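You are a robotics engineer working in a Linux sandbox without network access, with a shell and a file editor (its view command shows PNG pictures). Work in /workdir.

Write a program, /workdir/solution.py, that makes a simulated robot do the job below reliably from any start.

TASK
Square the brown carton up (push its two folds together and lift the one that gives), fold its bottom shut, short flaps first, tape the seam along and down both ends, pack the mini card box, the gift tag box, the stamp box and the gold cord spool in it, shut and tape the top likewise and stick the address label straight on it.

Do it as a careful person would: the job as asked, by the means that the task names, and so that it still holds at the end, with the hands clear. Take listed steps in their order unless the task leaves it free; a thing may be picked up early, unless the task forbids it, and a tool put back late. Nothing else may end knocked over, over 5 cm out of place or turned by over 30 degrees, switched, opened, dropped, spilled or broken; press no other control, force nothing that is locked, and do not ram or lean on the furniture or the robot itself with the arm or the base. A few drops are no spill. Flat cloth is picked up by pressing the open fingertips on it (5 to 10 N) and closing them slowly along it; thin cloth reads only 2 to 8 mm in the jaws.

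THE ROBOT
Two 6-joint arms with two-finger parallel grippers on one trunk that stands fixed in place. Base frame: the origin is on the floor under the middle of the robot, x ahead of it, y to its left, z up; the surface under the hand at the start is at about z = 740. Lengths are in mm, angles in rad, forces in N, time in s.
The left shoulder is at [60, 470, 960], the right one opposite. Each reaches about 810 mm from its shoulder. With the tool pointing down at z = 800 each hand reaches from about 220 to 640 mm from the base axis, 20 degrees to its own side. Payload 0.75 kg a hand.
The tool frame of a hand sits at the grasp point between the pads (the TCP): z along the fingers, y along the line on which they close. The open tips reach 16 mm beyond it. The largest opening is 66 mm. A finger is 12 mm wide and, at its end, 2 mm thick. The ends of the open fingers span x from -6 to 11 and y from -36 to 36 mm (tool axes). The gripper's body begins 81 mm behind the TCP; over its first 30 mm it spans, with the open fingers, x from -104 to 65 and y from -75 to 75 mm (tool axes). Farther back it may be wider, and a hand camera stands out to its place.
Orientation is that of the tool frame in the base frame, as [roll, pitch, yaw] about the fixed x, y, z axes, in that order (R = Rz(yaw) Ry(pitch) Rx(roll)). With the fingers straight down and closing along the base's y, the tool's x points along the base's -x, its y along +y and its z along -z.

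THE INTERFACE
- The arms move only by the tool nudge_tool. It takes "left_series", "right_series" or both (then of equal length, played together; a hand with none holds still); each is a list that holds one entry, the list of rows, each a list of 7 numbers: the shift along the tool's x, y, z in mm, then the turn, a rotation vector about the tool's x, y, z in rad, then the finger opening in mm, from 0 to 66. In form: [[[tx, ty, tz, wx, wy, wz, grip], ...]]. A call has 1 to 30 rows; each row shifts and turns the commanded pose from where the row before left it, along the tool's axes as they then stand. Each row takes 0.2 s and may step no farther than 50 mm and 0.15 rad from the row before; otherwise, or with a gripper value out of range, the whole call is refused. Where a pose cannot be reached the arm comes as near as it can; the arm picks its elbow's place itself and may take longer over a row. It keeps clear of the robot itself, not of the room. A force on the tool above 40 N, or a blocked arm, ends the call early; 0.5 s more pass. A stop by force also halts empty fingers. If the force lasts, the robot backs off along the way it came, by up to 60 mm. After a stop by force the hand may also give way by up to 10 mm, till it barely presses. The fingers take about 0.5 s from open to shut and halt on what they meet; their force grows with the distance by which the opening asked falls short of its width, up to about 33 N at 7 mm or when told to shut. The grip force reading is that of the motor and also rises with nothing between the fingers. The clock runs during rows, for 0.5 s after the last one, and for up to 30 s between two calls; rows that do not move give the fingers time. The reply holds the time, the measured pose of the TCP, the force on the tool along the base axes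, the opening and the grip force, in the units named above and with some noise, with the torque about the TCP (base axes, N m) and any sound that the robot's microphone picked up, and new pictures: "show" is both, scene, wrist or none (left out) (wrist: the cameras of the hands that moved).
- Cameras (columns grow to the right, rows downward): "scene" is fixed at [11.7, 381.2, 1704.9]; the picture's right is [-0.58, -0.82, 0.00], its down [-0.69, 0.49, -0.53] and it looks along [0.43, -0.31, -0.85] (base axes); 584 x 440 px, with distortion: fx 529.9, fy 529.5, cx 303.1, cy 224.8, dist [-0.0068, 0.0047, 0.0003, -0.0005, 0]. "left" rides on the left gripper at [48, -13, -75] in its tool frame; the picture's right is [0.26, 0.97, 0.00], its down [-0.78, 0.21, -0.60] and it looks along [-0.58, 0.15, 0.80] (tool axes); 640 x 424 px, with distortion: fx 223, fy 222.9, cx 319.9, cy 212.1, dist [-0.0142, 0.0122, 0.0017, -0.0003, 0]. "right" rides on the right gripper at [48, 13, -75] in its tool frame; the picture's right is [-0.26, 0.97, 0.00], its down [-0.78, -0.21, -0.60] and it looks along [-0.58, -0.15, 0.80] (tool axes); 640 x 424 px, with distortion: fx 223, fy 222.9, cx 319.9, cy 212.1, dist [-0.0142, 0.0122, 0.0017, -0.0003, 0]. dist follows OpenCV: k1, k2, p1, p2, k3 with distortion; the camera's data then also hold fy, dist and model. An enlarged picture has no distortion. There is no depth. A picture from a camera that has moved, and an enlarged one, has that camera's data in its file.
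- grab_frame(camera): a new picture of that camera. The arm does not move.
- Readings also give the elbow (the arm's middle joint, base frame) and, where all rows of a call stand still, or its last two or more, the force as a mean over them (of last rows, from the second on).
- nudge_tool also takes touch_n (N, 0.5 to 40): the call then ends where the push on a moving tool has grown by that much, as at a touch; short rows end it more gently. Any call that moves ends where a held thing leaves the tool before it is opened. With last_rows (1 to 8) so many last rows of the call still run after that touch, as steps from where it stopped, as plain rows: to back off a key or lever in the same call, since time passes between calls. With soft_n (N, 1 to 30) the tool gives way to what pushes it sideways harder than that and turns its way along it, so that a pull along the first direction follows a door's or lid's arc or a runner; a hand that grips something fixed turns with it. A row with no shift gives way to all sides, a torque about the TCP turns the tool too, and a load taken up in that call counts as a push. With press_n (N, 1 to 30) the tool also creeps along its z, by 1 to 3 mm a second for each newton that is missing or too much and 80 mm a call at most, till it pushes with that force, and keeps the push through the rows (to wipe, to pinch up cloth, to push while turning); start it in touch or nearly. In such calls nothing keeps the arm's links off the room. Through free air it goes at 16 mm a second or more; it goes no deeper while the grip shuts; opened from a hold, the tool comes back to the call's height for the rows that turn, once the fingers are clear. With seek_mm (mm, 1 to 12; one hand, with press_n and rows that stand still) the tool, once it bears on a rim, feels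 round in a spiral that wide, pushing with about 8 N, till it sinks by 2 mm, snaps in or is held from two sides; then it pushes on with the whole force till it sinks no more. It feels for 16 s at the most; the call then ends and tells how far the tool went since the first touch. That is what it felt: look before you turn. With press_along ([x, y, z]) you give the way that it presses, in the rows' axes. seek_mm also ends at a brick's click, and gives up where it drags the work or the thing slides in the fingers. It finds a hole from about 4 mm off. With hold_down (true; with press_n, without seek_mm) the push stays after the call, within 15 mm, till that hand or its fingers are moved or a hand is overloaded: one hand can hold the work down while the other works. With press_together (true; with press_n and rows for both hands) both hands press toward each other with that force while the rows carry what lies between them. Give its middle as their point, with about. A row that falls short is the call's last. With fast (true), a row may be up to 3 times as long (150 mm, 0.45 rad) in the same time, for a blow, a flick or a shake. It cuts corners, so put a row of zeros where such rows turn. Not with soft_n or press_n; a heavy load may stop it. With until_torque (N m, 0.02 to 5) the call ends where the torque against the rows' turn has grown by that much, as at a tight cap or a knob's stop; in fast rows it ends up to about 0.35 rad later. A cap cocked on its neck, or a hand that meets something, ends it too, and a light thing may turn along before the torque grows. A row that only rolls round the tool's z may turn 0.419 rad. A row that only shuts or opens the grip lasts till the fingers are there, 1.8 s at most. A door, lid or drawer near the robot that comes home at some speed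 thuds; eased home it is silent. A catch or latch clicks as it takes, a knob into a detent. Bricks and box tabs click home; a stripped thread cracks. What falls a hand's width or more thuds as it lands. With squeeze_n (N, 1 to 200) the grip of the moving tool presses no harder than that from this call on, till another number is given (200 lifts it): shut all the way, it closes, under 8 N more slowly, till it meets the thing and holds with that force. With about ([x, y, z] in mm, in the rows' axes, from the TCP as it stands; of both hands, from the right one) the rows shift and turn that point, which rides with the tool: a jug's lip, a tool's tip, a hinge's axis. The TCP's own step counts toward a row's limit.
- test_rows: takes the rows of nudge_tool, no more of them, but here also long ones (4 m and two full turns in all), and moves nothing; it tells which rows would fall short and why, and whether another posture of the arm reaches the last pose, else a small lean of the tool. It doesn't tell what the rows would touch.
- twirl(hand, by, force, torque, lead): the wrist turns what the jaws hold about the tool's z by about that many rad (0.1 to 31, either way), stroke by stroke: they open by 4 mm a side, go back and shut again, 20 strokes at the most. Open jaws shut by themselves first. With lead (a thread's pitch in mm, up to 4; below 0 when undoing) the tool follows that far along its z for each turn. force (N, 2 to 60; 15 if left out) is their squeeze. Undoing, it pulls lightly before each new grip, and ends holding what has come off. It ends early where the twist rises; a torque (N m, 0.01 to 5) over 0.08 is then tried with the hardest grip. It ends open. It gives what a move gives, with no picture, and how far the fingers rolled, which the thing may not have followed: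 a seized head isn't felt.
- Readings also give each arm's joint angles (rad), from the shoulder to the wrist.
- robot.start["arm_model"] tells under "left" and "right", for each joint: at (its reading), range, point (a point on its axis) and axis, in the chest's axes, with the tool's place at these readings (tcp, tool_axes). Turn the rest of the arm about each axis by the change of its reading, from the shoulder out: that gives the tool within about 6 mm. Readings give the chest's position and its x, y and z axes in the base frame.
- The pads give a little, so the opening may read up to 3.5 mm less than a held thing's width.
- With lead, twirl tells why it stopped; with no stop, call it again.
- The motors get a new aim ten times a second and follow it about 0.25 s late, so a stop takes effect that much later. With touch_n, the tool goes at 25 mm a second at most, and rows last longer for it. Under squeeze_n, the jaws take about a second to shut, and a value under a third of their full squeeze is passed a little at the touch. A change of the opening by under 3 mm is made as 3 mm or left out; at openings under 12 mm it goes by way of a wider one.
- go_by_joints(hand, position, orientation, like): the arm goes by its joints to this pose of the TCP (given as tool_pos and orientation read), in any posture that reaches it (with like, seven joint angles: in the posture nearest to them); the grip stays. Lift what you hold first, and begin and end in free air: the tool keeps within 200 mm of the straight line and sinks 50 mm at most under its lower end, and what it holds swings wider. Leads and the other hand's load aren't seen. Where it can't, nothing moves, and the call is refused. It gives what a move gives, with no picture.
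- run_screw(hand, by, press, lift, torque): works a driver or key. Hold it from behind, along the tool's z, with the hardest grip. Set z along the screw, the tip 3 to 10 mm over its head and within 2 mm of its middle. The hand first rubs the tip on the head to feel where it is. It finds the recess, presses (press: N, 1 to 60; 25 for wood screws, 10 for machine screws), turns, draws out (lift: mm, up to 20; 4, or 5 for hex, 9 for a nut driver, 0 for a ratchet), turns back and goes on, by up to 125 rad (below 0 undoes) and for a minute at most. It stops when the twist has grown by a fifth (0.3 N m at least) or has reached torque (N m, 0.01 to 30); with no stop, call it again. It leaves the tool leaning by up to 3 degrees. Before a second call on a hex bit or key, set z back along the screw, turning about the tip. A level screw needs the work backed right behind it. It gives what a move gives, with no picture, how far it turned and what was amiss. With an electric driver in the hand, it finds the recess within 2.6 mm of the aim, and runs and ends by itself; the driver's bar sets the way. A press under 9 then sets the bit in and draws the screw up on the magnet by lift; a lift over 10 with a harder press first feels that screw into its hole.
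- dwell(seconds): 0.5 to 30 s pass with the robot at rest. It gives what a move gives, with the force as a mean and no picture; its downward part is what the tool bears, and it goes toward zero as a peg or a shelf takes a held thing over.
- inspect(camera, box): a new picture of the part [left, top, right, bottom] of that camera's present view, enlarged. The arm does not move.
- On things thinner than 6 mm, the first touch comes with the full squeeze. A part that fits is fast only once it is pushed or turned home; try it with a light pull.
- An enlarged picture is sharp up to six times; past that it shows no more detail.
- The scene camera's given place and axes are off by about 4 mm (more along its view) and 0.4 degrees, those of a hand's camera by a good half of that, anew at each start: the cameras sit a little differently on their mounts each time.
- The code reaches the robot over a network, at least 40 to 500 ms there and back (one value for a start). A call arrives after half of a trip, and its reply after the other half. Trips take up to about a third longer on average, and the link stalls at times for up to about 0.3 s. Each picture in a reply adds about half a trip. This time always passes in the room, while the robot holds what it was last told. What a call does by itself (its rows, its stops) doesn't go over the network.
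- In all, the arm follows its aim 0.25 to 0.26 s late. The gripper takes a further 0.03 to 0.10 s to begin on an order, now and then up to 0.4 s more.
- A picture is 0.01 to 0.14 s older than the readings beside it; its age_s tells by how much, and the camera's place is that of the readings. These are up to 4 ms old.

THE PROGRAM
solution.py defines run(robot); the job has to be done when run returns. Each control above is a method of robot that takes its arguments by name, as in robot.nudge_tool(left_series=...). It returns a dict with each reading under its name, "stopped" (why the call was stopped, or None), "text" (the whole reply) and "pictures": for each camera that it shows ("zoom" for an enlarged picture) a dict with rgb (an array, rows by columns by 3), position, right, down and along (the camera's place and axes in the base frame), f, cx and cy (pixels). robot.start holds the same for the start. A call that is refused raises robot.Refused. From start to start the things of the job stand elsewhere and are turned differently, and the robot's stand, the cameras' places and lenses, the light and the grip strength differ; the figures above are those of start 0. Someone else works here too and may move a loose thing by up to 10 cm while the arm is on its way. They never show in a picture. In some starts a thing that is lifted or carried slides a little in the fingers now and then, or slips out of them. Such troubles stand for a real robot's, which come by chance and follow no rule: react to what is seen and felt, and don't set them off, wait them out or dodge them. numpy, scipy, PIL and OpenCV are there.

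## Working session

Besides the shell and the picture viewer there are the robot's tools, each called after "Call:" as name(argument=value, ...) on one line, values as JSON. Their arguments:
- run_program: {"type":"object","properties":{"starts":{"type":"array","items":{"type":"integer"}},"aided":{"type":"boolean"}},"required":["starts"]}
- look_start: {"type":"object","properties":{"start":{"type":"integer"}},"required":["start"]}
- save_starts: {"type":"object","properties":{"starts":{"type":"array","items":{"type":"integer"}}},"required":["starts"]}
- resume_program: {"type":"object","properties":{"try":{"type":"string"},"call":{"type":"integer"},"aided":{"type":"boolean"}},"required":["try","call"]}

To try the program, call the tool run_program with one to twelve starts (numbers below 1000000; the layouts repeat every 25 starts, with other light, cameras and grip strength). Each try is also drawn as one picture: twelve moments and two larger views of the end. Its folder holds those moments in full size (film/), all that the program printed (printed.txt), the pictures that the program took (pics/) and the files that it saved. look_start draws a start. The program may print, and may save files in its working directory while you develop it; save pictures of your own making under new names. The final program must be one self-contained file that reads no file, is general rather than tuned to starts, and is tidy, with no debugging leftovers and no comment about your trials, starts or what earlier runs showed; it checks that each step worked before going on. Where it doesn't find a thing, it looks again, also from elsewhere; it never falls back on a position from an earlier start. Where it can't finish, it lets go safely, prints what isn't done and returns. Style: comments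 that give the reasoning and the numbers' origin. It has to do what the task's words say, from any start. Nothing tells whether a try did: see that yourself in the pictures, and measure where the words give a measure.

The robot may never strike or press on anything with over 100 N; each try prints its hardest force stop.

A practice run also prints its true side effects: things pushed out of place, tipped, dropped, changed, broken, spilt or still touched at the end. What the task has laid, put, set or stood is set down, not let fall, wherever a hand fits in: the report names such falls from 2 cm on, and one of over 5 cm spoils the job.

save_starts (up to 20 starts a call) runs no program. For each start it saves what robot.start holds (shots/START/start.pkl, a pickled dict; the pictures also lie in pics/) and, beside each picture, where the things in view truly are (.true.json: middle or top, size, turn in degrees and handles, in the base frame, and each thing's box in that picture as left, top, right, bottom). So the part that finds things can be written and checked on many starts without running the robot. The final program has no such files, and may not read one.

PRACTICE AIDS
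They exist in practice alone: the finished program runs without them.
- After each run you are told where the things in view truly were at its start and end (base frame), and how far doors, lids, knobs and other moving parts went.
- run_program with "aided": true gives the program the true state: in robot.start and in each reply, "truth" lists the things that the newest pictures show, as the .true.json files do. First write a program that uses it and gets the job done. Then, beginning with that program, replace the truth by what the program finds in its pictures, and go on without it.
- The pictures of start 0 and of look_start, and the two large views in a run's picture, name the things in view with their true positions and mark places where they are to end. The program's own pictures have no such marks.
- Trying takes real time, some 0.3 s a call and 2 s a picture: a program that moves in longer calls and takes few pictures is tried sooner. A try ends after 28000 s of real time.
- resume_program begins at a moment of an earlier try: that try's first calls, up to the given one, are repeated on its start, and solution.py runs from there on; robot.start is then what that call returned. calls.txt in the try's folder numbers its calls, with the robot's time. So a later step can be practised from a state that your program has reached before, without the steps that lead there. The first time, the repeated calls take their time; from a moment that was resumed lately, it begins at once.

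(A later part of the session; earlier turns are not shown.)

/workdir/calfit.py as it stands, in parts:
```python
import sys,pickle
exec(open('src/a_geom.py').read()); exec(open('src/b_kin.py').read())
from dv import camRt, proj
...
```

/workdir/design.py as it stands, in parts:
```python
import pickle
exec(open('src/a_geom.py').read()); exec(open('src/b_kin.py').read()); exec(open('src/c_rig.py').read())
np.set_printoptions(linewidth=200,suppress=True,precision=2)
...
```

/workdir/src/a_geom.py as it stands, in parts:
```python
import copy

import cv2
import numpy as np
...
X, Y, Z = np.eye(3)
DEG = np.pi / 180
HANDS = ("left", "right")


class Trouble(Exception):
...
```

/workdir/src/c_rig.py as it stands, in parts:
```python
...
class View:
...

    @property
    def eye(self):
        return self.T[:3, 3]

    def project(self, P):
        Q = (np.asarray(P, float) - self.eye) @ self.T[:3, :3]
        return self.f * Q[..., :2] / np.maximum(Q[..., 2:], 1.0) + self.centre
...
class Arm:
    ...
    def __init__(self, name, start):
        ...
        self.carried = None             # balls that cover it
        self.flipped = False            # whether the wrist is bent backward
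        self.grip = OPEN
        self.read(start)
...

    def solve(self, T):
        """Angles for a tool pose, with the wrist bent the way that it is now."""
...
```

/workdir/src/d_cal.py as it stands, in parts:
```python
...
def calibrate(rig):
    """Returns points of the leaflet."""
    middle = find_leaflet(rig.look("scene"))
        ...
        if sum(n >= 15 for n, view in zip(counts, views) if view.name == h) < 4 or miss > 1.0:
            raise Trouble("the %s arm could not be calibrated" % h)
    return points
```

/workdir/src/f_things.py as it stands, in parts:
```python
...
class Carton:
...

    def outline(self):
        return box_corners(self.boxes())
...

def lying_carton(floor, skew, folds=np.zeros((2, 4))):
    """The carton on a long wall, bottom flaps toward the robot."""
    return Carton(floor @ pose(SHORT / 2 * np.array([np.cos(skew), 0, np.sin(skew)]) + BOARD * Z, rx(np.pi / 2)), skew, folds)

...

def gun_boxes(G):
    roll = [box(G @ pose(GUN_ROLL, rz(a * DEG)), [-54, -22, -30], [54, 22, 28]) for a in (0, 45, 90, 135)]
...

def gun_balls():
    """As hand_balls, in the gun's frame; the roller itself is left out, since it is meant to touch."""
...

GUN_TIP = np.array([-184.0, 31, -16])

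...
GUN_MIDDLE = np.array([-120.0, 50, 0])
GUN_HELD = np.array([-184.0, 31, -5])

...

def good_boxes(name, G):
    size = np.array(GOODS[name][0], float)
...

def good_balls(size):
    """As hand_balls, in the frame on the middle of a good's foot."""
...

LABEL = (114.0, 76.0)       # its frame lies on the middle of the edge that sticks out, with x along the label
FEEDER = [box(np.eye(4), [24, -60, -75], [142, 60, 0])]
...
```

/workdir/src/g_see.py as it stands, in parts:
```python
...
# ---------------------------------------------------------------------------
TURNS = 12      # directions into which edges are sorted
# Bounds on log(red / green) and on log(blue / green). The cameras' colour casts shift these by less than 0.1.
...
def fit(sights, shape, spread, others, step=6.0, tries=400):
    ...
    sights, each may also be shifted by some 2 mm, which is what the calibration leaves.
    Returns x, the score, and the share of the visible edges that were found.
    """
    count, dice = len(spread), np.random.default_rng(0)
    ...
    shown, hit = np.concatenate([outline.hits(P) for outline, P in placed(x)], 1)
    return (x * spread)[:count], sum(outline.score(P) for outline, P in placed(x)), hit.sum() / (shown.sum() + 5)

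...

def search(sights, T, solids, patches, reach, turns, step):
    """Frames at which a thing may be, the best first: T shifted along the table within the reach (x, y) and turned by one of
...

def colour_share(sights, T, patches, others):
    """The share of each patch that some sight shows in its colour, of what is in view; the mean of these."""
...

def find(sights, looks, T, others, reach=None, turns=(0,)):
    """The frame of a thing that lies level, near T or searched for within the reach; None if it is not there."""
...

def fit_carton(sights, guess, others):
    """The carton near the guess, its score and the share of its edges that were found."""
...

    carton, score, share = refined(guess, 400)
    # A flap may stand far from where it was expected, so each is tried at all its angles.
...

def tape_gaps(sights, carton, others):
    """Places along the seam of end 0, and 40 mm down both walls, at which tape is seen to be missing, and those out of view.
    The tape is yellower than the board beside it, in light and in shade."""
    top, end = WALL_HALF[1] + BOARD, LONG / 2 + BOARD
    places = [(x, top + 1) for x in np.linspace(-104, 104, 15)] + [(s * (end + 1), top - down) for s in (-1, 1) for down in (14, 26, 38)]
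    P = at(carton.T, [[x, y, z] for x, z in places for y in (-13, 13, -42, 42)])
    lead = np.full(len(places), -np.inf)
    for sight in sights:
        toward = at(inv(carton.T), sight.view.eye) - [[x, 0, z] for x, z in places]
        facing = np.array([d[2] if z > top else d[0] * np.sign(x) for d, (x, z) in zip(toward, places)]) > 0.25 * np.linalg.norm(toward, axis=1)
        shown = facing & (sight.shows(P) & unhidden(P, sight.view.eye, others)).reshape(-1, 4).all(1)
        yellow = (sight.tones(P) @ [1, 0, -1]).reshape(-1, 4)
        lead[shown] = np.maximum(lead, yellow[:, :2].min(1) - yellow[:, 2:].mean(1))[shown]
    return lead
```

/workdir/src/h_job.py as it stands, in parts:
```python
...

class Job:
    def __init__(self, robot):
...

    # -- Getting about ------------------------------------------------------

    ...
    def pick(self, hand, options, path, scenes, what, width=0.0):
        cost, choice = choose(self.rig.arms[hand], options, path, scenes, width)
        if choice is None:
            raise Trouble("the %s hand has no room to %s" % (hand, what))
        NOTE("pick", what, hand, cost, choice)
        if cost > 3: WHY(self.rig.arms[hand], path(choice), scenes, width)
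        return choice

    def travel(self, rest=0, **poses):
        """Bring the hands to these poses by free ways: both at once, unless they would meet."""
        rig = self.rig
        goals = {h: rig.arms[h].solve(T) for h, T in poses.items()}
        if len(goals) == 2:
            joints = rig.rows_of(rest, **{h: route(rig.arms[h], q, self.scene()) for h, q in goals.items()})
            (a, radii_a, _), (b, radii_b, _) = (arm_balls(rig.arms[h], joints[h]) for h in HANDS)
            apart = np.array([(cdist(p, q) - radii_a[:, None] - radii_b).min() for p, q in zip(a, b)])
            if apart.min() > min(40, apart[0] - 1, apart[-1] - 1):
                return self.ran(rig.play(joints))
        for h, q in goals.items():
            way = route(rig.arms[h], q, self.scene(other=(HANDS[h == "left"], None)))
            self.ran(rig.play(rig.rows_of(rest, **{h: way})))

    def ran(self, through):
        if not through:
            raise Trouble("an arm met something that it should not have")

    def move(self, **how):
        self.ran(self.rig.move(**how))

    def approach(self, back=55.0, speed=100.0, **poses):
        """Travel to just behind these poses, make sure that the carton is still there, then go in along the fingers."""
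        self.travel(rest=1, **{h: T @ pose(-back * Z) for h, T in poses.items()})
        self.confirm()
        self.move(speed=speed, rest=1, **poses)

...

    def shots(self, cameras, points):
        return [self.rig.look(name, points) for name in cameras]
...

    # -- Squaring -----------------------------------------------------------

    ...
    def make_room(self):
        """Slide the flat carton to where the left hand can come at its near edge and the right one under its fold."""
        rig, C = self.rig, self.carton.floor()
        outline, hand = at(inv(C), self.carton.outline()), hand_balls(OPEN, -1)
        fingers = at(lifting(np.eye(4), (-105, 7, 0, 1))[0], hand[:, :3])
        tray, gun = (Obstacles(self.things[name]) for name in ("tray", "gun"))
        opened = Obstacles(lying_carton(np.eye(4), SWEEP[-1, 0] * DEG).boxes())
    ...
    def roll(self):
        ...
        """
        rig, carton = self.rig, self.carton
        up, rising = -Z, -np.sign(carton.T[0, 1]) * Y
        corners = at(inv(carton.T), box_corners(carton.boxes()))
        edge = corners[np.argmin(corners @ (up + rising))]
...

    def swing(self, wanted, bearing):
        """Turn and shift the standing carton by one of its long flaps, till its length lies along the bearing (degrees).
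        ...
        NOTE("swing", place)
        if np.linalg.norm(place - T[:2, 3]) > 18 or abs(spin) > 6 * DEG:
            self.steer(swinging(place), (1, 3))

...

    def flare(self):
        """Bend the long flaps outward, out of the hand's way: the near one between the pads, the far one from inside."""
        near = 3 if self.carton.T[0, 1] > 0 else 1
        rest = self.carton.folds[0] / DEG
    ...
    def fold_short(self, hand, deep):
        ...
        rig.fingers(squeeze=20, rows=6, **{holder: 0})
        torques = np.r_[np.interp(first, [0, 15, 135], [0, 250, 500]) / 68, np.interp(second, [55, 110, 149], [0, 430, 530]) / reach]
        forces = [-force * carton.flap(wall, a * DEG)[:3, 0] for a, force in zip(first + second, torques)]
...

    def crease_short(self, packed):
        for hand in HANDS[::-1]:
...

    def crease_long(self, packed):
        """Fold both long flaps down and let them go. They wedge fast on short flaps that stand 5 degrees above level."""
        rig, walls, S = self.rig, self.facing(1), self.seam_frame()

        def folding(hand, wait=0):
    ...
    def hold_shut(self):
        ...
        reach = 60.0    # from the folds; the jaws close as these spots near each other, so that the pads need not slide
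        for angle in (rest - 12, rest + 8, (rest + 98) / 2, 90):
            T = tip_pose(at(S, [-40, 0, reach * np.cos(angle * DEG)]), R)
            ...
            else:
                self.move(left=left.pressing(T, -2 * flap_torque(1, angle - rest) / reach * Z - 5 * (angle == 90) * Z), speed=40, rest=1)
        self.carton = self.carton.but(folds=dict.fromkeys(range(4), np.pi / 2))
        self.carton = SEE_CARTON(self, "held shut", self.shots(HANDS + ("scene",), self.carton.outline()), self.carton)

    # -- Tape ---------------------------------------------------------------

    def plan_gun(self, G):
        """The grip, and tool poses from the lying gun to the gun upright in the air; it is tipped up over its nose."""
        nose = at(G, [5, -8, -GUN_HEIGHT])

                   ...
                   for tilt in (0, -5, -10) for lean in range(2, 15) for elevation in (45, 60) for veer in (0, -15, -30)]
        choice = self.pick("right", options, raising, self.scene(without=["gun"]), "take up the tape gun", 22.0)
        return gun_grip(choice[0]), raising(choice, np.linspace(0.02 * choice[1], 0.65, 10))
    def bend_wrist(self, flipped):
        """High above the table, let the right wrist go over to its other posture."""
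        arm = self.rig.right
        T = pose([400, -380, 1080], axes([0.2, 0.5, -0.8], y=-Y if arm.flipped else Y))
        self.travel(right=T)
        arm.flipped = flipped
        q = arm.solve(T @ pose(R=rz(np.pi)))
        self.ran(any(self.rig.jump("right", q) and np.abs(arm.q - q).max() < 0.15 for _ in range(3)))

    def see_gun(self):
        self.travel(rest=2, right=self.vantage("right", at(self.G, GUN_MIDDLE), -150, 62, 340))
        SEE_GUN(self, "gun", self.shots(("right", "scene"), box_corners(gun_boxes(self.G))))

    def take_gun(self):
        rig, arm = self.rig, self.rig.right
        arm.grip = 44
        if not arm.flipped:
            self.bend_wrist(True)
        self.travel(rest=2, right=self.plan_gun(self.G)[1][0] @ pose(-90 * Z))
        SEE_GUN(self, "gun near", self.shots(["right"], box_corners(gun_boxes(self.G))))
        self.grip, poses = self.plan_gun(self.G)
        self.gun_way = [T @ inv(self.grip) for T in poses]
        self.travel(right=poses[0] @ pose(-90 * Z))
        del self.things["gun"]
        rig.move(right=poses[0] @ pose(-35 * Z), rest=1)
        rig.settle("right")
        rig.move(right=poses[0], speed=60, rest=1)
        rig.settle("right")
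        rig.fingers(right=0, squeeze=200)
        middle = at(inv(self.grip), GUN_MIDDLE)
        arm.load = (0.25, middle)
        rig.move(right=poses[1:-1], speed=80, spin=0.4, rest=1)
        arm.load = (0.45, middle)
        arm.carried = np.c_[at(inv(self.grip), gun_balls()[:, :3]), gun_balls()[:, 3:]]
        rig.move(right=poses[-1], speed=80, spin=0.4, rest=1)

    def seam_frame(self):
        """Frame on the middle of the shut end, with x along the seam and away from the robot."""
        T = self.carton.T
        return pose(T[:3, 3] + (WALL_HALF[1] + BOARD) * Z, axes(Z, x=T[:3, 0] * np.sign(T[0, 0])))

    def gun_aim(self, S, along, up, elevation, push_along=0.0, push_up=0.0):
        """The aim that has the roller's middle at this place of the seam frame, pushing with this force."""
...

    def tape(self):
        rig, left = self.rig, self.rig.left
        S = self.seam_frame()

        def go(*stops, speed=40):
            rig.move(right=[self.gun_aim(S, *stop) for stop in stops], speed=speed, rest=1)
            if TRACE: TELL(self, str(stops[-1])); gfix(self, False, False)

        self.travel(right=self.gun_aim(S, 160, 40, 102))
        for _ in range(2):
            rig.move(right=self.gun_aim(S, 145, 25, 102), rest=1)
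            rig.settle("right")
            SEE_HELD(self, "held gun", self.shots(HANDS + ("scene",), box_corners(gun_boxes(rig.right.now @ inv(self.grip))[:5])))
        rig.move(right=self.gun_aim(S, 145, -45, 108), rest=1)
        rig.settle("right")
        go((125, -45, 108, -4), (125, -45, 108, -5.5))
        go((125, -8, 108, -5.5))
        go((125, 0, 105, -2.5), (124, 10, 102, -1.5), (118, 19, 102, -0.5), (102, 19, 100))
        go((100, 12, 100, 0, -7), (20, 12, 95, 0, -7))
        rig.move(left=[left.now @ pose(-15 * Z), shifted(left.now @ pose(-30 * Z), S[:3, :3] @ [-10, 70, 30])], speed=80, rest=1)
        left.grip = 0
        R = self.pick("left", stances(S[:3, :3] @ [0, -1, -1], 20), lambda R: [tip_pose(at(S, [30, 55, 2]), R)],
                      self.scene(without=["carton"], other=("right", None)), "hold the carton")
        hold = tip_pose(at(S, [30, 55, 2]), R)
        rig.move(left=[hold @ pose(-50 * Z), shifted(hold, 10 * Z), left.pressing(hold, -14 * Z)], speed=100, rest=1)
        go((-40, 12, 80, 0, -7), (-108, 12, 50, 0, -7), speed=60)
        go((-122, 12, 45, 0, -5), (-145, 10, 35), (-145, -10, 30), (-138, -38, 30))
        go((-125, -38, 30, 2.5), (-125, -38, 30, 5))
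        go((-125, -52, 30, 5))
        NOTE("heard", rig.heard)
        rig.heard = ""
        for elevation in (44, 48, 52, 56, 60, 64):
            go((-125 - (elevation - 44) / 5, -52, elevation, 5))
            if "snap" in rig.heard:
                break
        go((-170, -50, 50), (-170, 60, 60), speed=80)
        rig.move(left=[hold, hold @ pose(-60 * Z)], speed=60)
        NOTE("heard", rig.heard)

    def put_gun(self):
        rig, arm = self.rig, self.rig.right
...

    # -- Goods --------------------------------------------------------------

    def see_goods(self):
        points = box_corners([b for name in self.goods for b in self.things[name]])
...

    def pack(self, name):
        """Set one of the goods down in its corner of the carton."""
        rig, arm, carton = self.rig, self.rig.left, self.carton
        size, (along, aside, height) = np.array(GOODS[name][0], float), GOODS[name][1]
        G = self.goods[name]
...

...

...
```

```bash
cd /workdir && cp -r src src_aided_078 && cat > /tmp/e.py <<'EOF'
exec(open('/workdir/ed.py').read())
# ---------------- things
op('src/f_things.py')
rep("GUN_TIP = np.array([-184.0, 31, -16])","GUN_TIP = np.array([-182.0, 31, -16])")
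rep("GUN_HELD = np.array([-184.0, 31, -5])","GUN_HELD = np.array([-182.0, 31, -5])")
swap("def gun_boxes(G):","def gun_balls","")
swap("def good_boxes(name, G):","def good_balls","")
swap("LABEL = (114.0, 76.0)",None,'''LABEL = (114.0, 76.0)       # its frame, and the feeder's, lies on the middle of the edge that sticks out, with x along the label
PINCH = np.array([13.0, 0, 0])      # where it is held; some 22 mm of it stick out
DROOP = 21 * DEG                    # by how much its far end bends down when it is held level


def hanging_label(F, droop):
    """The edges of the label that is pinched in the frame F, bent like a beam under its own weight, and the frame of its free end."""
    edges, length, half = [], (LABEL[0] - PINCH[0]) / 4, LABEL[1] / 2
    for bend in np.diff(1 - (1 - np.array([0, 1, 3, 5, 7]) / 8) ** 3):
        F = F @ pose(R=ry(bend * droop)) @ pose(length * X)
        edges += [box(F, [-length, y, 0], [0, y, 0]) for y in (-half, half)]
    return edges + [box(F, [0, -half, 0], [0, half, 0])], F


# A thing in its own frame: the solids whose edges show, points on it by their colour, the boxes to keep clear of,
# the frame's height above the table, and the turns (degrees) that are tried in a search for it.
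Thing = namedtuple("Thing", "solids patches bulk height turns")
ASKEW, ANY_WAY = range(-42, 43, 7), range(0, 180, 10)


def grid(xs, ys, z):
    return np.array([(x, y, z) for x in xs for y in ys], float)


def ring(middle, radius):
    return np.array([middle + radius * level(a) for a in np.arange(10) * np.pi / 5])


def good(name, colour):
    x, y, z = GOODS[name][0]
    body = [box(HERE, [-x / 2, -y / 2, 0], [x / 2, y / 2, z])]
    return Thing(body, {colour: grid(np.linspace(8 - x / 2, x / 2 - 8, 6), np.linspace(8 - y / 2, y / 2 - 8, 4), z)}, body, 4, ANY_WAY)


SHEET, FEEDER = box(HERE, [0, -LABEL[1] / 2, 0], [LABEL[0], LABEL[1] / 2, 0.3]), box(HERE, [24, -60, -75], [142, 60, 0])
TRAY = box(HERE, [-95, -135, 0], [95, 135, 7])
PAPER = {"white": grid(np.linspace(6, LABEL[0] - 6, 6), (-33, -11, 11, 33), 0)}
THINGS = {
    "mini card box": good("mini card box", "blue"), "gift tag box": good("gift tag box", "green"), "stamp box": good("stamp box", "red"),
    "gold cord spool": good("gold cord spool", "brown")._replace(
        solids=[cylinder(HERE, *sizes) for sizes in ((23, 32, 34), (23, 0, 2), (20, 2, 32), (3.5, 30, 34.2))], turns=[0]),
    "tray": Thing([TRAY], {"grey": np.r_[grid((-84, 84), range(-120, 121, 30), 5), grid(range(-60, 61, 30), (-126, 126), 5)]}, [TRAY], 0, ANY_WAY),
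    "tape gun": Thing([cylinder(pose(GUN_ROLL), *sizes) for sizes in ((53.5, -24, 24), (36.5, 20, 25), (14, 20, 28))]
                      + [cylinder(HERE, ROLLER, -25, 25), box(HERE, [-299, 20.5, -15], [-164, 41.5, 13])],
                      {"red": np.r_[ring(GUN_ROLL + 25 * Z, 25), grid(range(-290, -170, 12), [31], 10)], "amber": ring(GUN_ROLL + 24 * Z, 46)},
                      [box(pose(GUN_ROLL, rz(a * DEG)), [-54, -22, -30], [54, 22, 28]) for a in (0, 45, 90, 135)]
                      + [box(HERE, [-60, -14, -30], [13, 40, 26]), box(HERE, [-302, 19, -19], [-140, 43, 17])], GUN_HEIGHT, ASKEW),
    "label": Thing([SHEET], PAPER, [], 2 * (WALL_HALF[1] + BOARD), ANY_WAY),
    "label feeder": Thing([SHEET, FEEDER], PAPER | {"dark": np.r_[grid(range(45, 136, 18), (-50, 50), 0), grid([130], (-25, 0, 25), 0)]}, [FEEDER], 75, ASKEW)}
''')
rep('''    def outline(self):''','''    def thing(self):
        """The carton as a rigid Thing, in a level frame at its middle."""
        solids = placed(pose(-self.T[:3, 3]), self.solids())
        return Thing(solids, {"brown": np.array([T[:3, 3] for T, _ in solids[:4]])}, solids, self.T[2, 3] - TABLE, ASKEW)

    def carried(self, F):
        """The carton when that level frame has gone to F."""
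        return self.but(T=F @ pose(R=self.T[:3, :3]))

    def outline(self):''')
rep('''

def lying_carton(''','''
    def mishaps(self):
        """What the carton may have become when a step went wrong: sheared, or toppled over one of its sides."""
        sheared = [self.but(skew=skew * DEG) for skew in (2, 14, 28, 44, 60, 76, 92, 108, 124) if not any(self.taped)]
        toppled = [self.but(T=self.T @ pose(R=rot(axis * sign * np.pi / 2))) for axis in np.eye(3) for sign in (1, -1) if abs(self.T[2, :3] @ axis) < 0.5]
        return [carton.on_table() for carton in sheared + toppled]


def lying_carton(''')
wr()
op('src/a_geom.py')
rep("import copy\n","import copy\nfrom collections import Counter, namedtuple\n")
rep("DEG = np.pi / 180\n","HERE = np.eye(4)\nDEG = np.pi / 180\n")
wr()
# ---------------- see
op('src/g_see.py')
rep("hit.sum() / (shown.sum() + 5)","(hit.sum() + 4) / (shown.sum() + 10)")
rep("    Returns x, the score, and the share of the visible edges that were found.\n","    Returns x, the score, and the share of the visible edges that were found, which tends to 0.4 where few are in view.\n")
rep("TURNS = 12 ","FOUND, GONE = 0.48, 0.33      # shares of a model's edges on edges of the picture: a true match has about 0.7, chance 0.2\nTURNS = 12 ")
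swap("def search(sights","def colour_share",'''def search(sights, thing, T, reach, step):
    """The two likeliest frames of a thing, of those that are T shifted along the table within the reach, and turned."""
    shifts = np.mgrid[-reach:reach + 1:5.0, -reach:reach + 1:5.0, :1].reshape(3, -1, 1).transpose(1, 2, 0)
    found = []
    for turn in thing.turns:
        F = moved(T, [0, 0, 0, 0, 0, turn])
        like = np.mean([sight.coloured(sight.tones(at(F, P) + shifts), colour).mean(-1) for sight in sights for colour, P in thing.patches.items()], 0)
        near = like > 0.7 * like.max() - 1e-6
        outlines = [Outline(sight, placed(F, thing.solids), placed(F, thing.solids), step) for sight in sights]
        like = 0.5 * like[near] + 2 * sum(o.score(o.P + shifts[near], 4.0) for o in outlines) / (sum(len(o.P) for o in outlines) + 1)
        found.append((like.max(), shifted(F, shifts[near][like.argmax(), 0])))
    return [F for _, F in sorted(found, key=lambda pair: -pair[0])[:2]]


''')
swap("def find(sights","def fit_carton",'''def match(sights, thing, T, others, reach, step=6.0):
    """The best frame for a thing that lies level, at T or within the reach of it, and the shares of its edges and of its
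    colours that are seen there."""
    fits = []
    for F in [T] + search(sights, thing, T, reach, step * step / 3.5):
        x, score, share = fit(sights, lambda x: placed(moved(F, x), thing.solids), [5, 5, 2, 0.3, 0.3, 4], others, step)
        colours = colour_share(sights, moved(F, x), thing.patches, others)
        fits.append((max(score, 0) * (0.2 + colours) * (1.15 if F is T else 1), moved(F, x), share, colours))
    return max(fits, key=lambda found: found[0])[1:]


def find(*where):
    """As match, but gives just the frame, or None if the thing is not there."""
    F, share, colours = match(*where)
    return F if share > max(FOUND, 1.1 - colours) else None


''')
swap("    carton, score, share = refined(guess, 400)","def tape_gaps",'''    carton, score, share = refined(refined(guess, 400)[0], 200)
    if share < GONE or carton.skew < 45 * DEG or carton.taped[0]:
        return carton, score, share
    # A flap may stand far from where it was expected, so each is tried at all its angles.
    angles = np.arange(-60, 140, 2.5) * DEG
    for wall in (1, 3, 0, 2):
        if wall == 0 and carton.folds[0, [1, 3]].min() > 35 * DEG:
            break       # the long flaps hide the short ones
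        screens = others + [carton.plate(i, end=end) for i in range(4) for end in (0, 1) if (i, end) != (wall, 0)] + carton.walls()
        votes = np.zeros(len(angles))
        for sight in sights:
            outline = Outline(sight, [carton.plate(wall, a) for a in angles], screens, 24.0)
            shown, hit = outline.hits(within=2.5)
            votes += np.bincount(outline.owner, hit - 0.3 * shown, len(angles))
        if votes.max() > 4 + votes[np.abs(angles - carton.folds[0, wall]) < 4 * DEG].max(initial=0):
            other = refined(carton.but(folds={wall: angles[votes.argmax()]}), 0)
            if other[1] > score + 12:
                carton, score, share = other
    return carton, score, share


def search_carton(sights, guesses, others, reach):
    """As fit_carton, for a carton that is shaped like one of the guesses but may stand well off its place. The open tube
    looks alike from both ends, so a later guess has to be clearly better than an earlier one."""
    best = None, 0, 0
    for guess in guesses:
        for F in search(sights, guess.thing(), pose(guess.T[:3, 3]), reach, 40.0):
            best = max(best, fit_carton(sights, guess.carried(F), others), key=lambda found: found[1] * (1.1 if found is best else 1))
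    return best


''')
wr()
# ---------------- rig
op('src/c_rig.py')
rep("        self.flipped = False            # whether the wrist is bent backward\n","")
rep('''    def solve(self, T):''','''    @property
    def flipped(self):
        """Whether the wrist is bent backward."""
        return self.aim_q[4] < 0

    def solve(self, T):''')
wr()
EOF
python3 /tmp/e.py; sed -n 48,68p src/b_kin.py; cat > p9.py <<'EOF'
exec(open('/workdir/pl.py').read())
for a in sys.argv[1:]:
    d=rec(a); S=sights(d); c,sc,sh=fit_carton(S,(d.get('guess') or d['job'].carton).but(taped=True),others(d))
    print(a,'%.2f'%sh,' '.join('%d'%round(v*100) if np.isfinite(v) else '-' for v in tape_gaps(S,c,others(d))))
EOF
python3 p9.py 072_31:265 072_47:266 072_31:566 072_47:570 063_4:533 063_4:241 063_0:239 062_0:244 072_31:212 072_47:212 063_0:187
```

```text
    def inverse(self, T, near=None, flip=None):
        """Angles for a tool pose (elbow up); a pose out of reach gives the stretched arm.

        Of the two wrist postures it takes the one nearer to `near`, or the one named by `flip`.
        """
        w = T[:3, 3] - self.hand * T[:3, 2] - self.shoulder
        waist = np.arctan2(w[1], w[0])
        d = np.linalg.norm(w)
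        bend = np.arccos(np.clip((d * d - self.upper ** 2 - self.fore ** 2) / (2 * self.upper * self.fore), -1, 1))
        lean = np.arctan2(np.hypot(w[0], w[1]), w[2]) - np.arctan2(
            self.fore * np.sin(bend), self.upper + self.fore * np.cos(bend))
        M = (rz(waist) @ ry(lean + bend)).T @ T[:3, :3]
        found = []
        for s in ((1, -1) if flip is None else (-1,) if flip else (1,)):
            q = np.array([waist, lean - self.crook, bend + self.crook, np.arctan2(s * M[1, 2], s * M[0, 2]),
                          s * np.arccos(np.clip(M[2, 2], -1, 1)), np.arctan2(s * M[2, 1], -s * M[2, 0])])
            if near is not None:
                q[[3, 5]] = near[[3, 5]] + wrap(q[[3, 5]] - near[[3, 5]])
            found.append(q)
        return found[0] if near is None else min(found, key=lambda q: np.abs(q - near).sum())

072_31:265 0.75 89 86 80 81 81 76 78 76 73 71 70 63 63 60 59 89 84 92 - - -
072_47:266 0.76 88 85 82 83 83 80 77 76 74 73 69 66 65 64 63 0 0 6 - - -
072_31:566 0.55 2 1 2 1 -16 1 1 2 1 2 0 2 2 0 1 1 -1 0 - - -
072_47:570 0.58 3 4 4 4 3 5 7 9 10 3 2 3 3 2 3 0 -1 -1 - - -
063_4:533 0.84 82 85 84 81 75 76 76 74 71 69 69 102 99 62 61 66 60 62 - - -
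063_4:241 0.79 86 87 82 85 80 78 79 75 74 69 68 67 62 61 63 82 79 71 - - -
063_0:239 0.78 86 84 84 82 82 79 79 76 78 76 76 73 74 75 76 82 88 80 - - -
062_0:244 0.77 85 84 84 84 79 79 79 77 79 78 77 75 73 74 74 88 80 79 - - -
072_31:212 0.67 - 17 -4 -2 - - -1 0 0 -1 1 0 0 -1 0 - -1 -4 - - -
072_47:212 0.64 - 4 -5 -7 - - - - -1 -1 -2 -1 0 0 -1 -2 1 5 - - -
063_0:187 0.67 - 6 -4 -3 - - 2 1 -1 0 1 -1 0 0 -1 - - - - - -
```

```bash
cd /workdir && cat > /tmp/e.py <<'EOF'
exec(open('/workdir/ed.py').read())
import re
op('src/g_see.py')
swap('def tape_gaps',None,'''def tape_gaps(sights, carton, others):
    """At how many of 21 places, along the seam of end 0 and down both walls, the tape is seen to be missing.

    In light and in shade, log(red / blue) is higher by 0.6 or more on the tape than on the board beside it.
    """
    top, end = WALL_HALF[1] + BOARD + 1, LONG / 2 + BOARD + 1
    places = np.array([(x, 0, top) for x in np.linspace(-104, 104, 15)] + [(x, 0, top - down) for x in (-end, end) for down in (12, 22, 32)])
    P = at(carton.T, (places[:, None] + np.outer([-13, 13, -42, 42], Y)).reshape(-1, 3))
    seen, taped = np.zeros((2, len(places)), bool)
    for sight in sights:
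        toward = at(inv(carton.T), sight.view.eye) - places
        facing = np.where(places[:, 2] == top, toward[:, 2], toward[:, 0] * np.sign(places[:, 0])) > 0.25 * np.linalg.norm(toward, axis=1)
        shown = facing & (sight.shows(P) & unhidden(P, sight.view.eye, others)).reshape(-1, 4).all(1)
        yellow = (sight.tones(P) @ [1, 0, -1]).reshape(-1, 4)
        seen |= shown
        taped |= shown & (yellow[:, :2].min(1) - yellow[:, 2:].mean(1) > 0.33)
    NOTE("tape", "".join("-.T"[int(a) + int(b)] for a, b in zip(seen, taped)))
    return (seen & ~taped).sum()
''')
wr()

op('src/h_job.py')
s=re.sub(r'\n *(TELL|LAB|GOOD|checkpoint)\(self.*','',s)
swap('class Job:','    # -- Getting about','''# What a hand holds: the hand's arm, the thing's name, its frames on the way up from its place, and the jaws' opening there.
Held = namedtuple("Held", "arm name way opening")


class Job:
    def __init__(self, robot):
        self.rig = Rig(robot)
        self.carton = self.last_seen = None     # the carton as it should be now, and as it was at the last look
        self.places = {}                        # frames of the other things
        self.things = {"table": [box(HERE, [-300, -1500, TABLE - 200], [1500, 1500, TABLE])],
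                       "stand": [box(HERE, [-300, -640, 0], [180, 640, 840])]}
        self.goods = list(GOODS)                # those that are not packed yet
        self.held = self.grip = None            # grip is the tool's pose in the held thing's frame
        self.label_plan, self.label_laid, self.done = None, False, False

''')
rep('''    def approach(self, back=55.0, speed=100.0, **poses):''','''    def approach(self, **poses):''')
rep("T @ pose(-back * Z) for h, T in poses.items()})","T @ pose(-55 * Z) for h, T in poses.items()})")
rep("self.move(speed=speed, rest=1, **poses)","self.move(speed=100, rest=1, **poses)")
swap('    def shots(self','    # -- Squaring','''    def look_from(self, **poses):
        """Travel to these poses and open the fingers, which then hide less."""
        self.travel(**poses)
        self.rig.fingers(rows=3, **dict.fromkeys(poses, OPEN))

    def sights(self, cameras, points, around=0.0):
        """Pictures that show these points and the table around them."""
        points = np.vstack([points + around * level(a) for a in np.arange(4) * np.pi / 2])
        return [Sight(self.rig.look(name, points), self.rig.arms.values()) for name in cameras]

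    def screens(self, *without):
        """What may hide a thing from a camera."""
        boxes = [b for name in self.places if name not in without + ("tray",) for b in self.things.get(name, [])]
        return boxes + (self.carton.boxes() if self.carton and "carton" not in without else [])

    def corners(self, *names):
        return box_corners([b for name in names for b in placed(self.places[name], THINGS[name].bulk)])

    def locate(self, hand, names, reaches=(30, 150, 320, 320)):
        """Look for things where they were last seen; then ever farther around, and from other sides."""
        names = list(names)
        for reach, bearing in zip(reaches, (165, 165, 115, 215)):
            points = self.corners(*names)
            self.look_from(**{hand: self.vantage(hand, points.mean(0), bearing * self.rig.arms[hand].chain.side, 62, min(300 + reach, 480))})
            sights = self.sights((hand, "scene"), points, reach - 20)
            for name in list(names):
                T, thing = self.places[name], THINGS[name]
                T = find(sights, thing, pose([*T[:2, 3], TABLE + thing.height], rz(heading(T[:3, 0]))), self.screens(*names), reach)
                if T is not None:
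                    self.places[name], self.things[name] = T, placed(T, thing.bulk)
                    names.remove(name)
            if not names:
                return
        raise Trouble("the cameras do not find the " + " or the ".join(names))

    def unmoved(self, name, sights):
        """The exact frame of a thing that a hand is about to touch. Someone may have moved it since the last look."""
        thing, T = (self.carton.thing(), pose(self.carton.T[:3, 3])) if name == "carton" else (THINGS[name], self.places[name])
        F, share, _ = match(sights, thing._replace(turns=(-12, 0, 12)), T, self.screens(name), 110, 12.0 if name == "carton" else 6.0)
        NOTE("unmoved", name, share, np.round(F[:3, 3] - T[:3, 3]), gap(F, T)[1] / DEG)
        if share < GONE or gap(F, T) @ np.array([1, 80]) > 15:
            raise Trouble("the %s has moved" % name)
        return F

    def confirm(self):
        self.unmoved("carton", self.sights(HANDS, self.carton.outline()))

    def seek_carton(self, reach=140):
        """Search for the carton in what the cameras show now. Tells whether it was found."""
        sights = self.sights(CAMERAS, self.carton.outline(), reach)
        likely = list(dict.fromkeys([self.carton, self.last_seen or self.carton]))
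        for guesses in (likely, likely + [mishap for carton in likely for mishap in carton.mishaps()]):
            carton, _, share = search_carton(sights, guesses, self.screens("carton"), reach)
            NOTE("seek", share)
            if share > FOUND + 0.08 * (guesses is likely):
                self.carton = self.last_seen = carton
                return True
        return False

    def see_carton(self, right=-112):
        """The free hands go up and out to their sides and look at the carton from there. Returns what they see."""
        hands = [h for h in HANDS if not (self.held and self.held.arm.name == h)]
        for round_ in (0, 0, 35, -25):
            target = self.carton.middle() + 35 * self.carton.T[:3, 2]
            self.look_from(**{h: self.vantage(h, target, 112 + round_ if h == "left" else right - round_) for h in hands})
            sights = self.sights(CAMERAS, self.carton.outline())
            carton, _, share = fit_carton(sights, self.carton, self.screens("carton"))
            NOTE("fit", _, share)
            if share > FOUND:
                self.carton = self.last_seen = carton
                return sights
            self.seek_carton()
        raise Trouble("the cameras do not find the carton")

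    def survey(self):
        """Find everything: the supplies on each arm's side of the table, and the flat carton between them."""
        self.carton = None
        if "leaflet" not in self.things:
            self.things["leaflet"] = [calibrate(self.rig)]
        for hand, names in (("left", ["tray"]), ("right", ["tape gun", "label feeder"])):
            self.places.update(dict.fromkeys(names, pose([470, 340 * self.rig.arms[hand].chain.side, TABLE])))
            self.locate(hand, names, [300] * 4)
        self.places.update(dict.fromkeys(GOODS, self.places["tray"]))
        self.locate("left", GOODS, (140, 220, 320, 320))
        # What stands behind the feeder and the gun is no part of the job; the hands just stay high there.
        corner = [self.corners("label feeder")[:, 0].max() + 15, self.corners("tape gun")[:, 1].min() - 15, TABLE]
        self.things["rest"] = [box(pose(corner), [0, 0, 0], [400, -400, 110])]
        self.carton = lying_carton(pose([450, 50, TABLE], rz(-np.pi / 2)), 2 * DEG)
        self.look_from(**{h: self.vantage(h, self.carton.middle(), 125 * arm.chain.side, 55, 500) for h, arm in self.rig.arms.items()})
        self.seek_carton(200)
        self.see_carton()

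''')
rep('''for name in ("tray", "gun"))''','''for name in ("tray", "tape gun"))''')
s=s.replace("np.eye(4)","HERE")
rep('''        rig, C = self.rig, self.carton.floor()
        way = C[:3, :3]
''','''        if self.carton.skew < 8 * DEG:
            self.make_room()
        rig, C = self.rig, self.carton.floor()
        way = C[:3, :3]
''')
rep('''    def swing(self, wanted, bearing):''','''    def swing(self, wanted, bearing, slack=1.0):''')
rep('''        if np.linalg.norm(place - T[:2, 3]) > 18 or abs(spin) > 6 * DEG:
''','''        # A tube that the table's friction holds askew springs back when it is lifted.
        if np.linalg.norm(place - T[:2, 3]) > 18 * slack or abs(spin) > 6 * DEG * slack or abs(self.carton.skew - np.pi / 2) > 10 * DEG:
''')
rep('''    def flare(self):
        """Bend the long flaps outward, out of the hand's way: the near one between the pads, the far one from inside."""
''','''    def face_robot(self, slack):
        """Stand the carton across in front of the robot; to be packed, nearer to the goods."""
        self.swing((395, 50) if self.carton.taped[1] else (400, 0), -90, slack)

    def flare(self):
        """Bend the long flaps outward, out of the hand's way: the near one between the pads, the far one from inside."""
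        self.face_robot(1)
''')
rep('''        rig, carton = self.rig, self.carton
        holder, wall = HANDS[hand == "left"], self.facing(0)[hand]
''','''        self.face_robot(2.2)
        rig, carton = self.rig, self.carton
        holder, wall = HANDS[hand == "left"], self.facing(0)[hand]
        rest = carton.folds[0, wall] / DEG
''')
rep("np.interp(first, [0, 15, 135], [0, 250, 500]) / 68, np.interp(second, [55, 110, 149], [0, 430, 530]) / reach]",
    "np.interp(first - rest, [0, 15, 135], [0, 250, 500]) / 68, np.interp(second, [max(55, rest), 110, 149], [0, 430, 530]) / reach]")
swap("    def crease_short(self","    def crease_long","")
rep('''    def crease_long(self, packed):
        """Fold both long flaps down and let them go. They wedge fast on short flaps that stand 5 degrees above level."""
        rig, walls, S = self.rig, self.facing(1), self.seam_frame()
''','''    def crease_long(self):
        """Fold both long flaps down and let them go. First the seam is turned so that the right hand can tape it."""
        self.swing((420, -10), -35)
        rig, walls, S, packed = self.rig, self.facing(1), self.seam_frame(), self.carton.taped[1]
''')
rep('''        for angle in (rest - 12, rest + 8, (rest + 98) / 2, 90):''','''        for angle in np.unique(np.minimum([rest - 12, rest + 8, (rest + 98) / 2, 90], 90)):''')
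rep('''-2 * flap_torque(1, angle - rest) / reach * Z''','''-2 * flap_torque(1, angle - min(rest, 53)) / reach * Z''')
rep('''        self.carton = SEE_CARTON(self, "held shut", self.shots(HANDS + ("scene",), self.carton.outline()), self.carton)
''','''        carton, _, share = fit_carton(self.sights(CAMERAS, self.carton.outline()), self.carton, self.screens("carton"))
        if share < FOUND or carton.folds[0, [1, 3]].min() < 82 * DEG:
            raise Trouble("the long flaps do not shut")
        self.carton = self.last_seen = carton

    # -- Taking up and putting back -----------------------------------------

    def grasp(self, arm, name, grip, poses, squeeze):
        """Grip a thing at the first of these tool poses, which lead on up from its place."""
        rig = self.rig
        for T, speed in ((poses[0] @ pose(-30 * Z), 150), (poses[0], 60)):
            self.move(speed=speed, rest=1, **{arm.name: T})
            rig.settle(arm.name)
        self.held, self.grip = Held(arm, name, [T @ inv(grip) for T in poses], arm.grip), grip
        del self.things[name]
        rig.fingers(squeeze=squeeze, rows=6, **{arm.name: 0})
        self.feel()

    def feel(self):
        if self.held.arm.width < EMPTY:
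            raise Trouble("the %s is not in the hand" % self.held.name)

    def carry(self, balls):
        self.held.arm.carried = np.c_[at(inv(self.grip), balls[:, :3]), balls[:, 3:]]

    def forget_held(self):
        """Till the next look, the thing is taken to lie in its old place."""
        arm, name, *_ = self.held
        self.held = arm.load = arm.carried = None
        if name in self.places:
            self.things[name] = placed(self.places[name], THINGS[name].bulk)

    def put_back(self):
        """Set the held thing down in its place, by the way that it came."""
        arm, _, way, opening = self.held
        poses = [F @ self.grip for F in way]
        self.travel(**{arm.name: poses[-1]})
        self.move(speed=80, spin=0.4, **{arm.name: poses[-2]})
        arm.load = arm.load and (GUN_ON_NOSE, arm.load[1])
        self.move(speed=80, spin=0.4, rest=1, **{arm.name: poses[-3::-1]})
        self.forget_held()
        self.rig.fingers(**{arm.name: opening})
        self.move(speed=100, **{arm.name: poses[0] @ pose(-90 * Z)})
''')
rep('''    def plan_gun(self, G):
        """The grip, and tool poses from the lying gun to the gun upright in the air; it is tipped up over its nose."""
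''','''    def plan_gun(self):
        """The grip, and tool poses from the lying gun to the gun upright in the air; it is tipped up over its nose."""
        G = self.places["tape gun"]
''')
rep('self.scene(without=["gun"])','self.scene(without=["tape gun"])')
swap("        arm = self.rig.right\n        T = pose([400, -380","    def seam_frame",'''        arm = self.rig.right
        if arm.flipped != flipped:
            T = pose([400, -380, 1080], axes([0.2, 0.5, -0.8], y=Y if flipped else -Y))
            self.travel(right=T)
            q = arm.chain.inverse(T @ pose(R=rz(np.pi)), flip=flipped)
            self.ran(any(self.rig.jump("right", q) and np.abs(arm.q - q).max() < 0.15 for _ in range(3)))

    def take_gun(self):
        arm = self.rig.right
        arm.grip = 44
        self.bend_wrist(True)
        self.travel(rest=2, right=self.plan_gun()[1][0] @ pose(-90 * Z))
        self.places["tape gun"] = self.unmoved("tape gun", self.sights(["right"], self.corners("tape gun")))
        grip, poses = self.plan_gun()
        self.travel(right=poses[0] @ pose(-90 * Z))
        self.grasp(arm, "tape gun", grip, poses, 200)
        middle = at(inv(grip), GUN_MIDDLE)
        arm.load = (GUN_ON_NOSE, middle)
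        self.move(right=poses[1:-1], speed=80, spin=0.4, rest=1)
        arm.load = (GUN_MASS, middle)
        self.carry(gun_balls())
        self.move(right=poses[-1], speed=80, spin=0.4, rest=1)
        self.feel()

    def see_held_gun(self, cameras=CAMERAS):
        """Measure how the gun sits in the hand, and where the carton stands in the same pictures."""
        arm, gun = self.rig.right, THINGS["tape gun"]
        self.feel()

        def slipped(x):
            return arm.now @ inv(self.grip) @ moved(pose(GUN_HELD), x) @ pose(-GUN_HELD)

        bulk = placed(arm.now @ inv(self.grip), gun.bulk)
        sights = self.sights(cameras, box_corners(bulk[:5]))
        x, _, share = fit(sights, lambda x: placed(slipped(x), gun.solids), [8, 3, 4, 1.5, 4, 4], self.carton.boxes())
        NOTE("held gun", share, np.round(x, 1))
        if share < FOUND:
            raise Trouble("the tape gun has slipped in the hand")
        self.grip = inv(slipped(x)) @ arm.now

''')
swap("    def tape(self):","    # -- Goods",'''    def tape(self):
        """Tape the seam in one strip: up the far wall, along the top toward the robot, and down the near wall.

        The tape takes only where the roller presses within 12 mm of the seam, and is then heard to rip off its roll.
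        Every push shifts the gun a little in the jaws, so it is measured anew before each stretch. The roller goes round
        the edges in the air, where it cannot hook behind them.
        """
        rig, left, S = self.rig, self.rig.left, self.seam_frame()
        wall = LONG / 2 + BOARD + ROLLER

        def go(*stops, speed=40):
            self.move(right=[self.gun_aim(S, *stop) for stop in stops], speed=speed, rest=1)

        def measure(*stops, cameras=CAMERAS):
            go(*stops)
            self.see_held_gun(cameras)

        def aim(*stops):
            go(*stops, speed=70)
            rig.settle("right")

        def lay(*stops, speed=40, fresh=False):
            rig.heard = ""
            for stop in stops:
                go(stop, speed=speed)
            if "rip" not in rig.heard or "snap" in rig.heard and not fresh:
                raise Trouble("the tape did not run off in one piece")

        self.travel(right=self.gun_aim(S, 160, 40, 102))
        measure((150, 25, 104))
        measure((145, -20, 108))
        aim((137, -36, 108))
        lay((wall, -36, 108, -4), (wall, -36, 108, -5.8), (wall, -5, 108, -5.8), fresh=True)
        measure((wall, 2, 105, -2.5), (124, 12, 102, -1.5), (118, 22, 102, -0.5), (106, 26, 100))
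        aim((104, 19, 100))
        lay((104, ROLLER, 100, 0, -8), (20, ROLLER, 95, 0, -8))
        # The tape holds the flaps now, so the left hand can make way and hold the carton from the side.
        self.move(left=[left.now @ pose(-15 * Z), shifted(left.now @ pose(-30 * Z), S[:3, :3] @ [-10, 70, 30])], speed=80, rest=1)
        measure((20, 20, 90))
        left.grip = 0
        R = self.pick("left", stances(S[:3, :3] @ [0, -1, -1], 20), lambda R: [tip_pose(at(S, [30, 55, 2]), R)],
                      self.scene(without=["carton"], other=("right", None)), "hold the carton")
        hold = tip_pose(at(S, [30, 55, 2]), R)
        self.move(left=[hold @ pose(-50 * Z), shifted(hold, 10 * Z), left.pressing(hold, -14 * Z)], speed=100, rest=1)
        aim((26, 19, 90))
        lay((26, ROLLER, 90, 0, -8), (-40, ROLLER, 80, 0, -8), (-110, ROLLER, 50, 0, -7), speed=60)
        measure((-122, ROLLER, 45, 0, -5), (-145, 10, 35), (-145, -10, 30))
        aim((-136, -25, 30))
        lay((-wall, -25, 30, 3), (-wall, -25, 30, 5.5), (-wall, -48, 30, 5.5))
        # Raising the handle brings the blade onto the tape.
        for elevation in (44, 48, 52, 56, 60, 64):
            go((-wall - (elevation - 44) / 5, -48, elevation, 5))
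            if "snap" in rig.heard:
                break
        go((-170, -48, 50), (-170, 60, 60), speed=80)
        self.see_held_gun(["right"])
        self.move(left=[hold, hold @ pose(-60 * Z)], speed=60)

    def seal(self):
        self.locate("right", ["tape gun"])
        self.hold_shut()
        self.take_gun()
        self.tape()
        self.put_back()
        self.bend_wrist(False)
        self.carton = self.carton.but(taped=True)
        try:
            gaps = tape_gaps(self.see_carton(right=-70), self.carton, self.screens("carton"))
        finally:
            self.carton = self.last_seen = self.carton.but(taped=False)
        if gaps:
            raise Trouble("the tape does not cover the seam and both ends")
        self.carton = self.carton.but(taped=True)
        self.carton = self.last_seen = self.carton if self.carton.taped[1] else self.carton.upended()

''')
swap("    def see_goods(self):","    def pack(","")
rep('''        rig, arm, carton = self.rig, self.rig.left, self.carton
        size, (along''','''        self.face_robot(2.2)
        self.locate("left", [name])
        rig, arm, carton = self.rig, self.rig.left, self.carton
        size, (along''')
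rep("        G = self.goods[name]\n","")
rep("take = G @ pose(R=rz(spin * DEG)) @ grip","take = self.places[name] @ pose(R=rz(spin * DEG)) @ grip")
swap('''        NOTE("pack", name''',"    # -- Label",'''        if choice is None:
            raise Trouble("the left hand has no room to pack the " + name)
        NOTE("pack", name, cost, choice); WHY(arm, carrying(choice), scene, width)
        self.travel(rest=2, left=carrying(choice)[1])
        self.places[name] = self.unmoved(name, self.sights(["left"], self.corners(name), 15))
        take, _, above, *_, put = carrying(choice)
        way = [shifted(take, up * Z) for up in (0, 25, 70)]
        self.grasp(arm, name, inv(self.places[name]) @ take, way, 10)
        self.move(left=way[-1], speed=100)
        self.carry(good_balls(size))
        self.travel(left=above)
        rig.settle("left")
        self.confirm()
        self.move(left=shifted(put, 25 * Z), speed=110, rest=1)
        rig.settle("left", tries=1)
        self.feel()
        self.move(left=put, speed=50, rest=1)
        self.forget_held()
        rig.fingers(left=width)
        self.move(left=[shifted(put, 30 * Z), above], speed=120, rest=2)
        if find(self.sights(HANDS, carton.outline()), THINGS[name], slot, carton.boxes(), 40) is None:
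            raise Trouble("the %s does not lie in its place" % name)
        self.goods.remove(name)
        del self.places[name], self.things[name]

''')
wr()
op('src/a_geom.py')
rep('HANDS = ("left", "right")\n','HANDS = ("left", "right")\nCAMERAS = HANDS + ("scene",)\n')
wr()
op('src/d_cal.py')
rep('"""Returns points of the leaflet."""','"""Returns a box that covers the leaflet."""')
rep('''            raise Trouble("the %s arm could not be calibrated" % h)
    return points
''','''            raise Trouble("the %s arm could not be calibrated" % h)
    middle = np.median(points, 0)
    return box(pose(middle, axes(np.linalg.svd(points - middle, full_matrices=False)[2][2], y=Z)), [-230, -170, -5], [230, 170, 5])
''')
wr()
EOF
python3 /tmp/e.py; grep -n "# -- Label" src/h_job.py
```

```text
869:    # -- Label --------------------------------------------------------------
```

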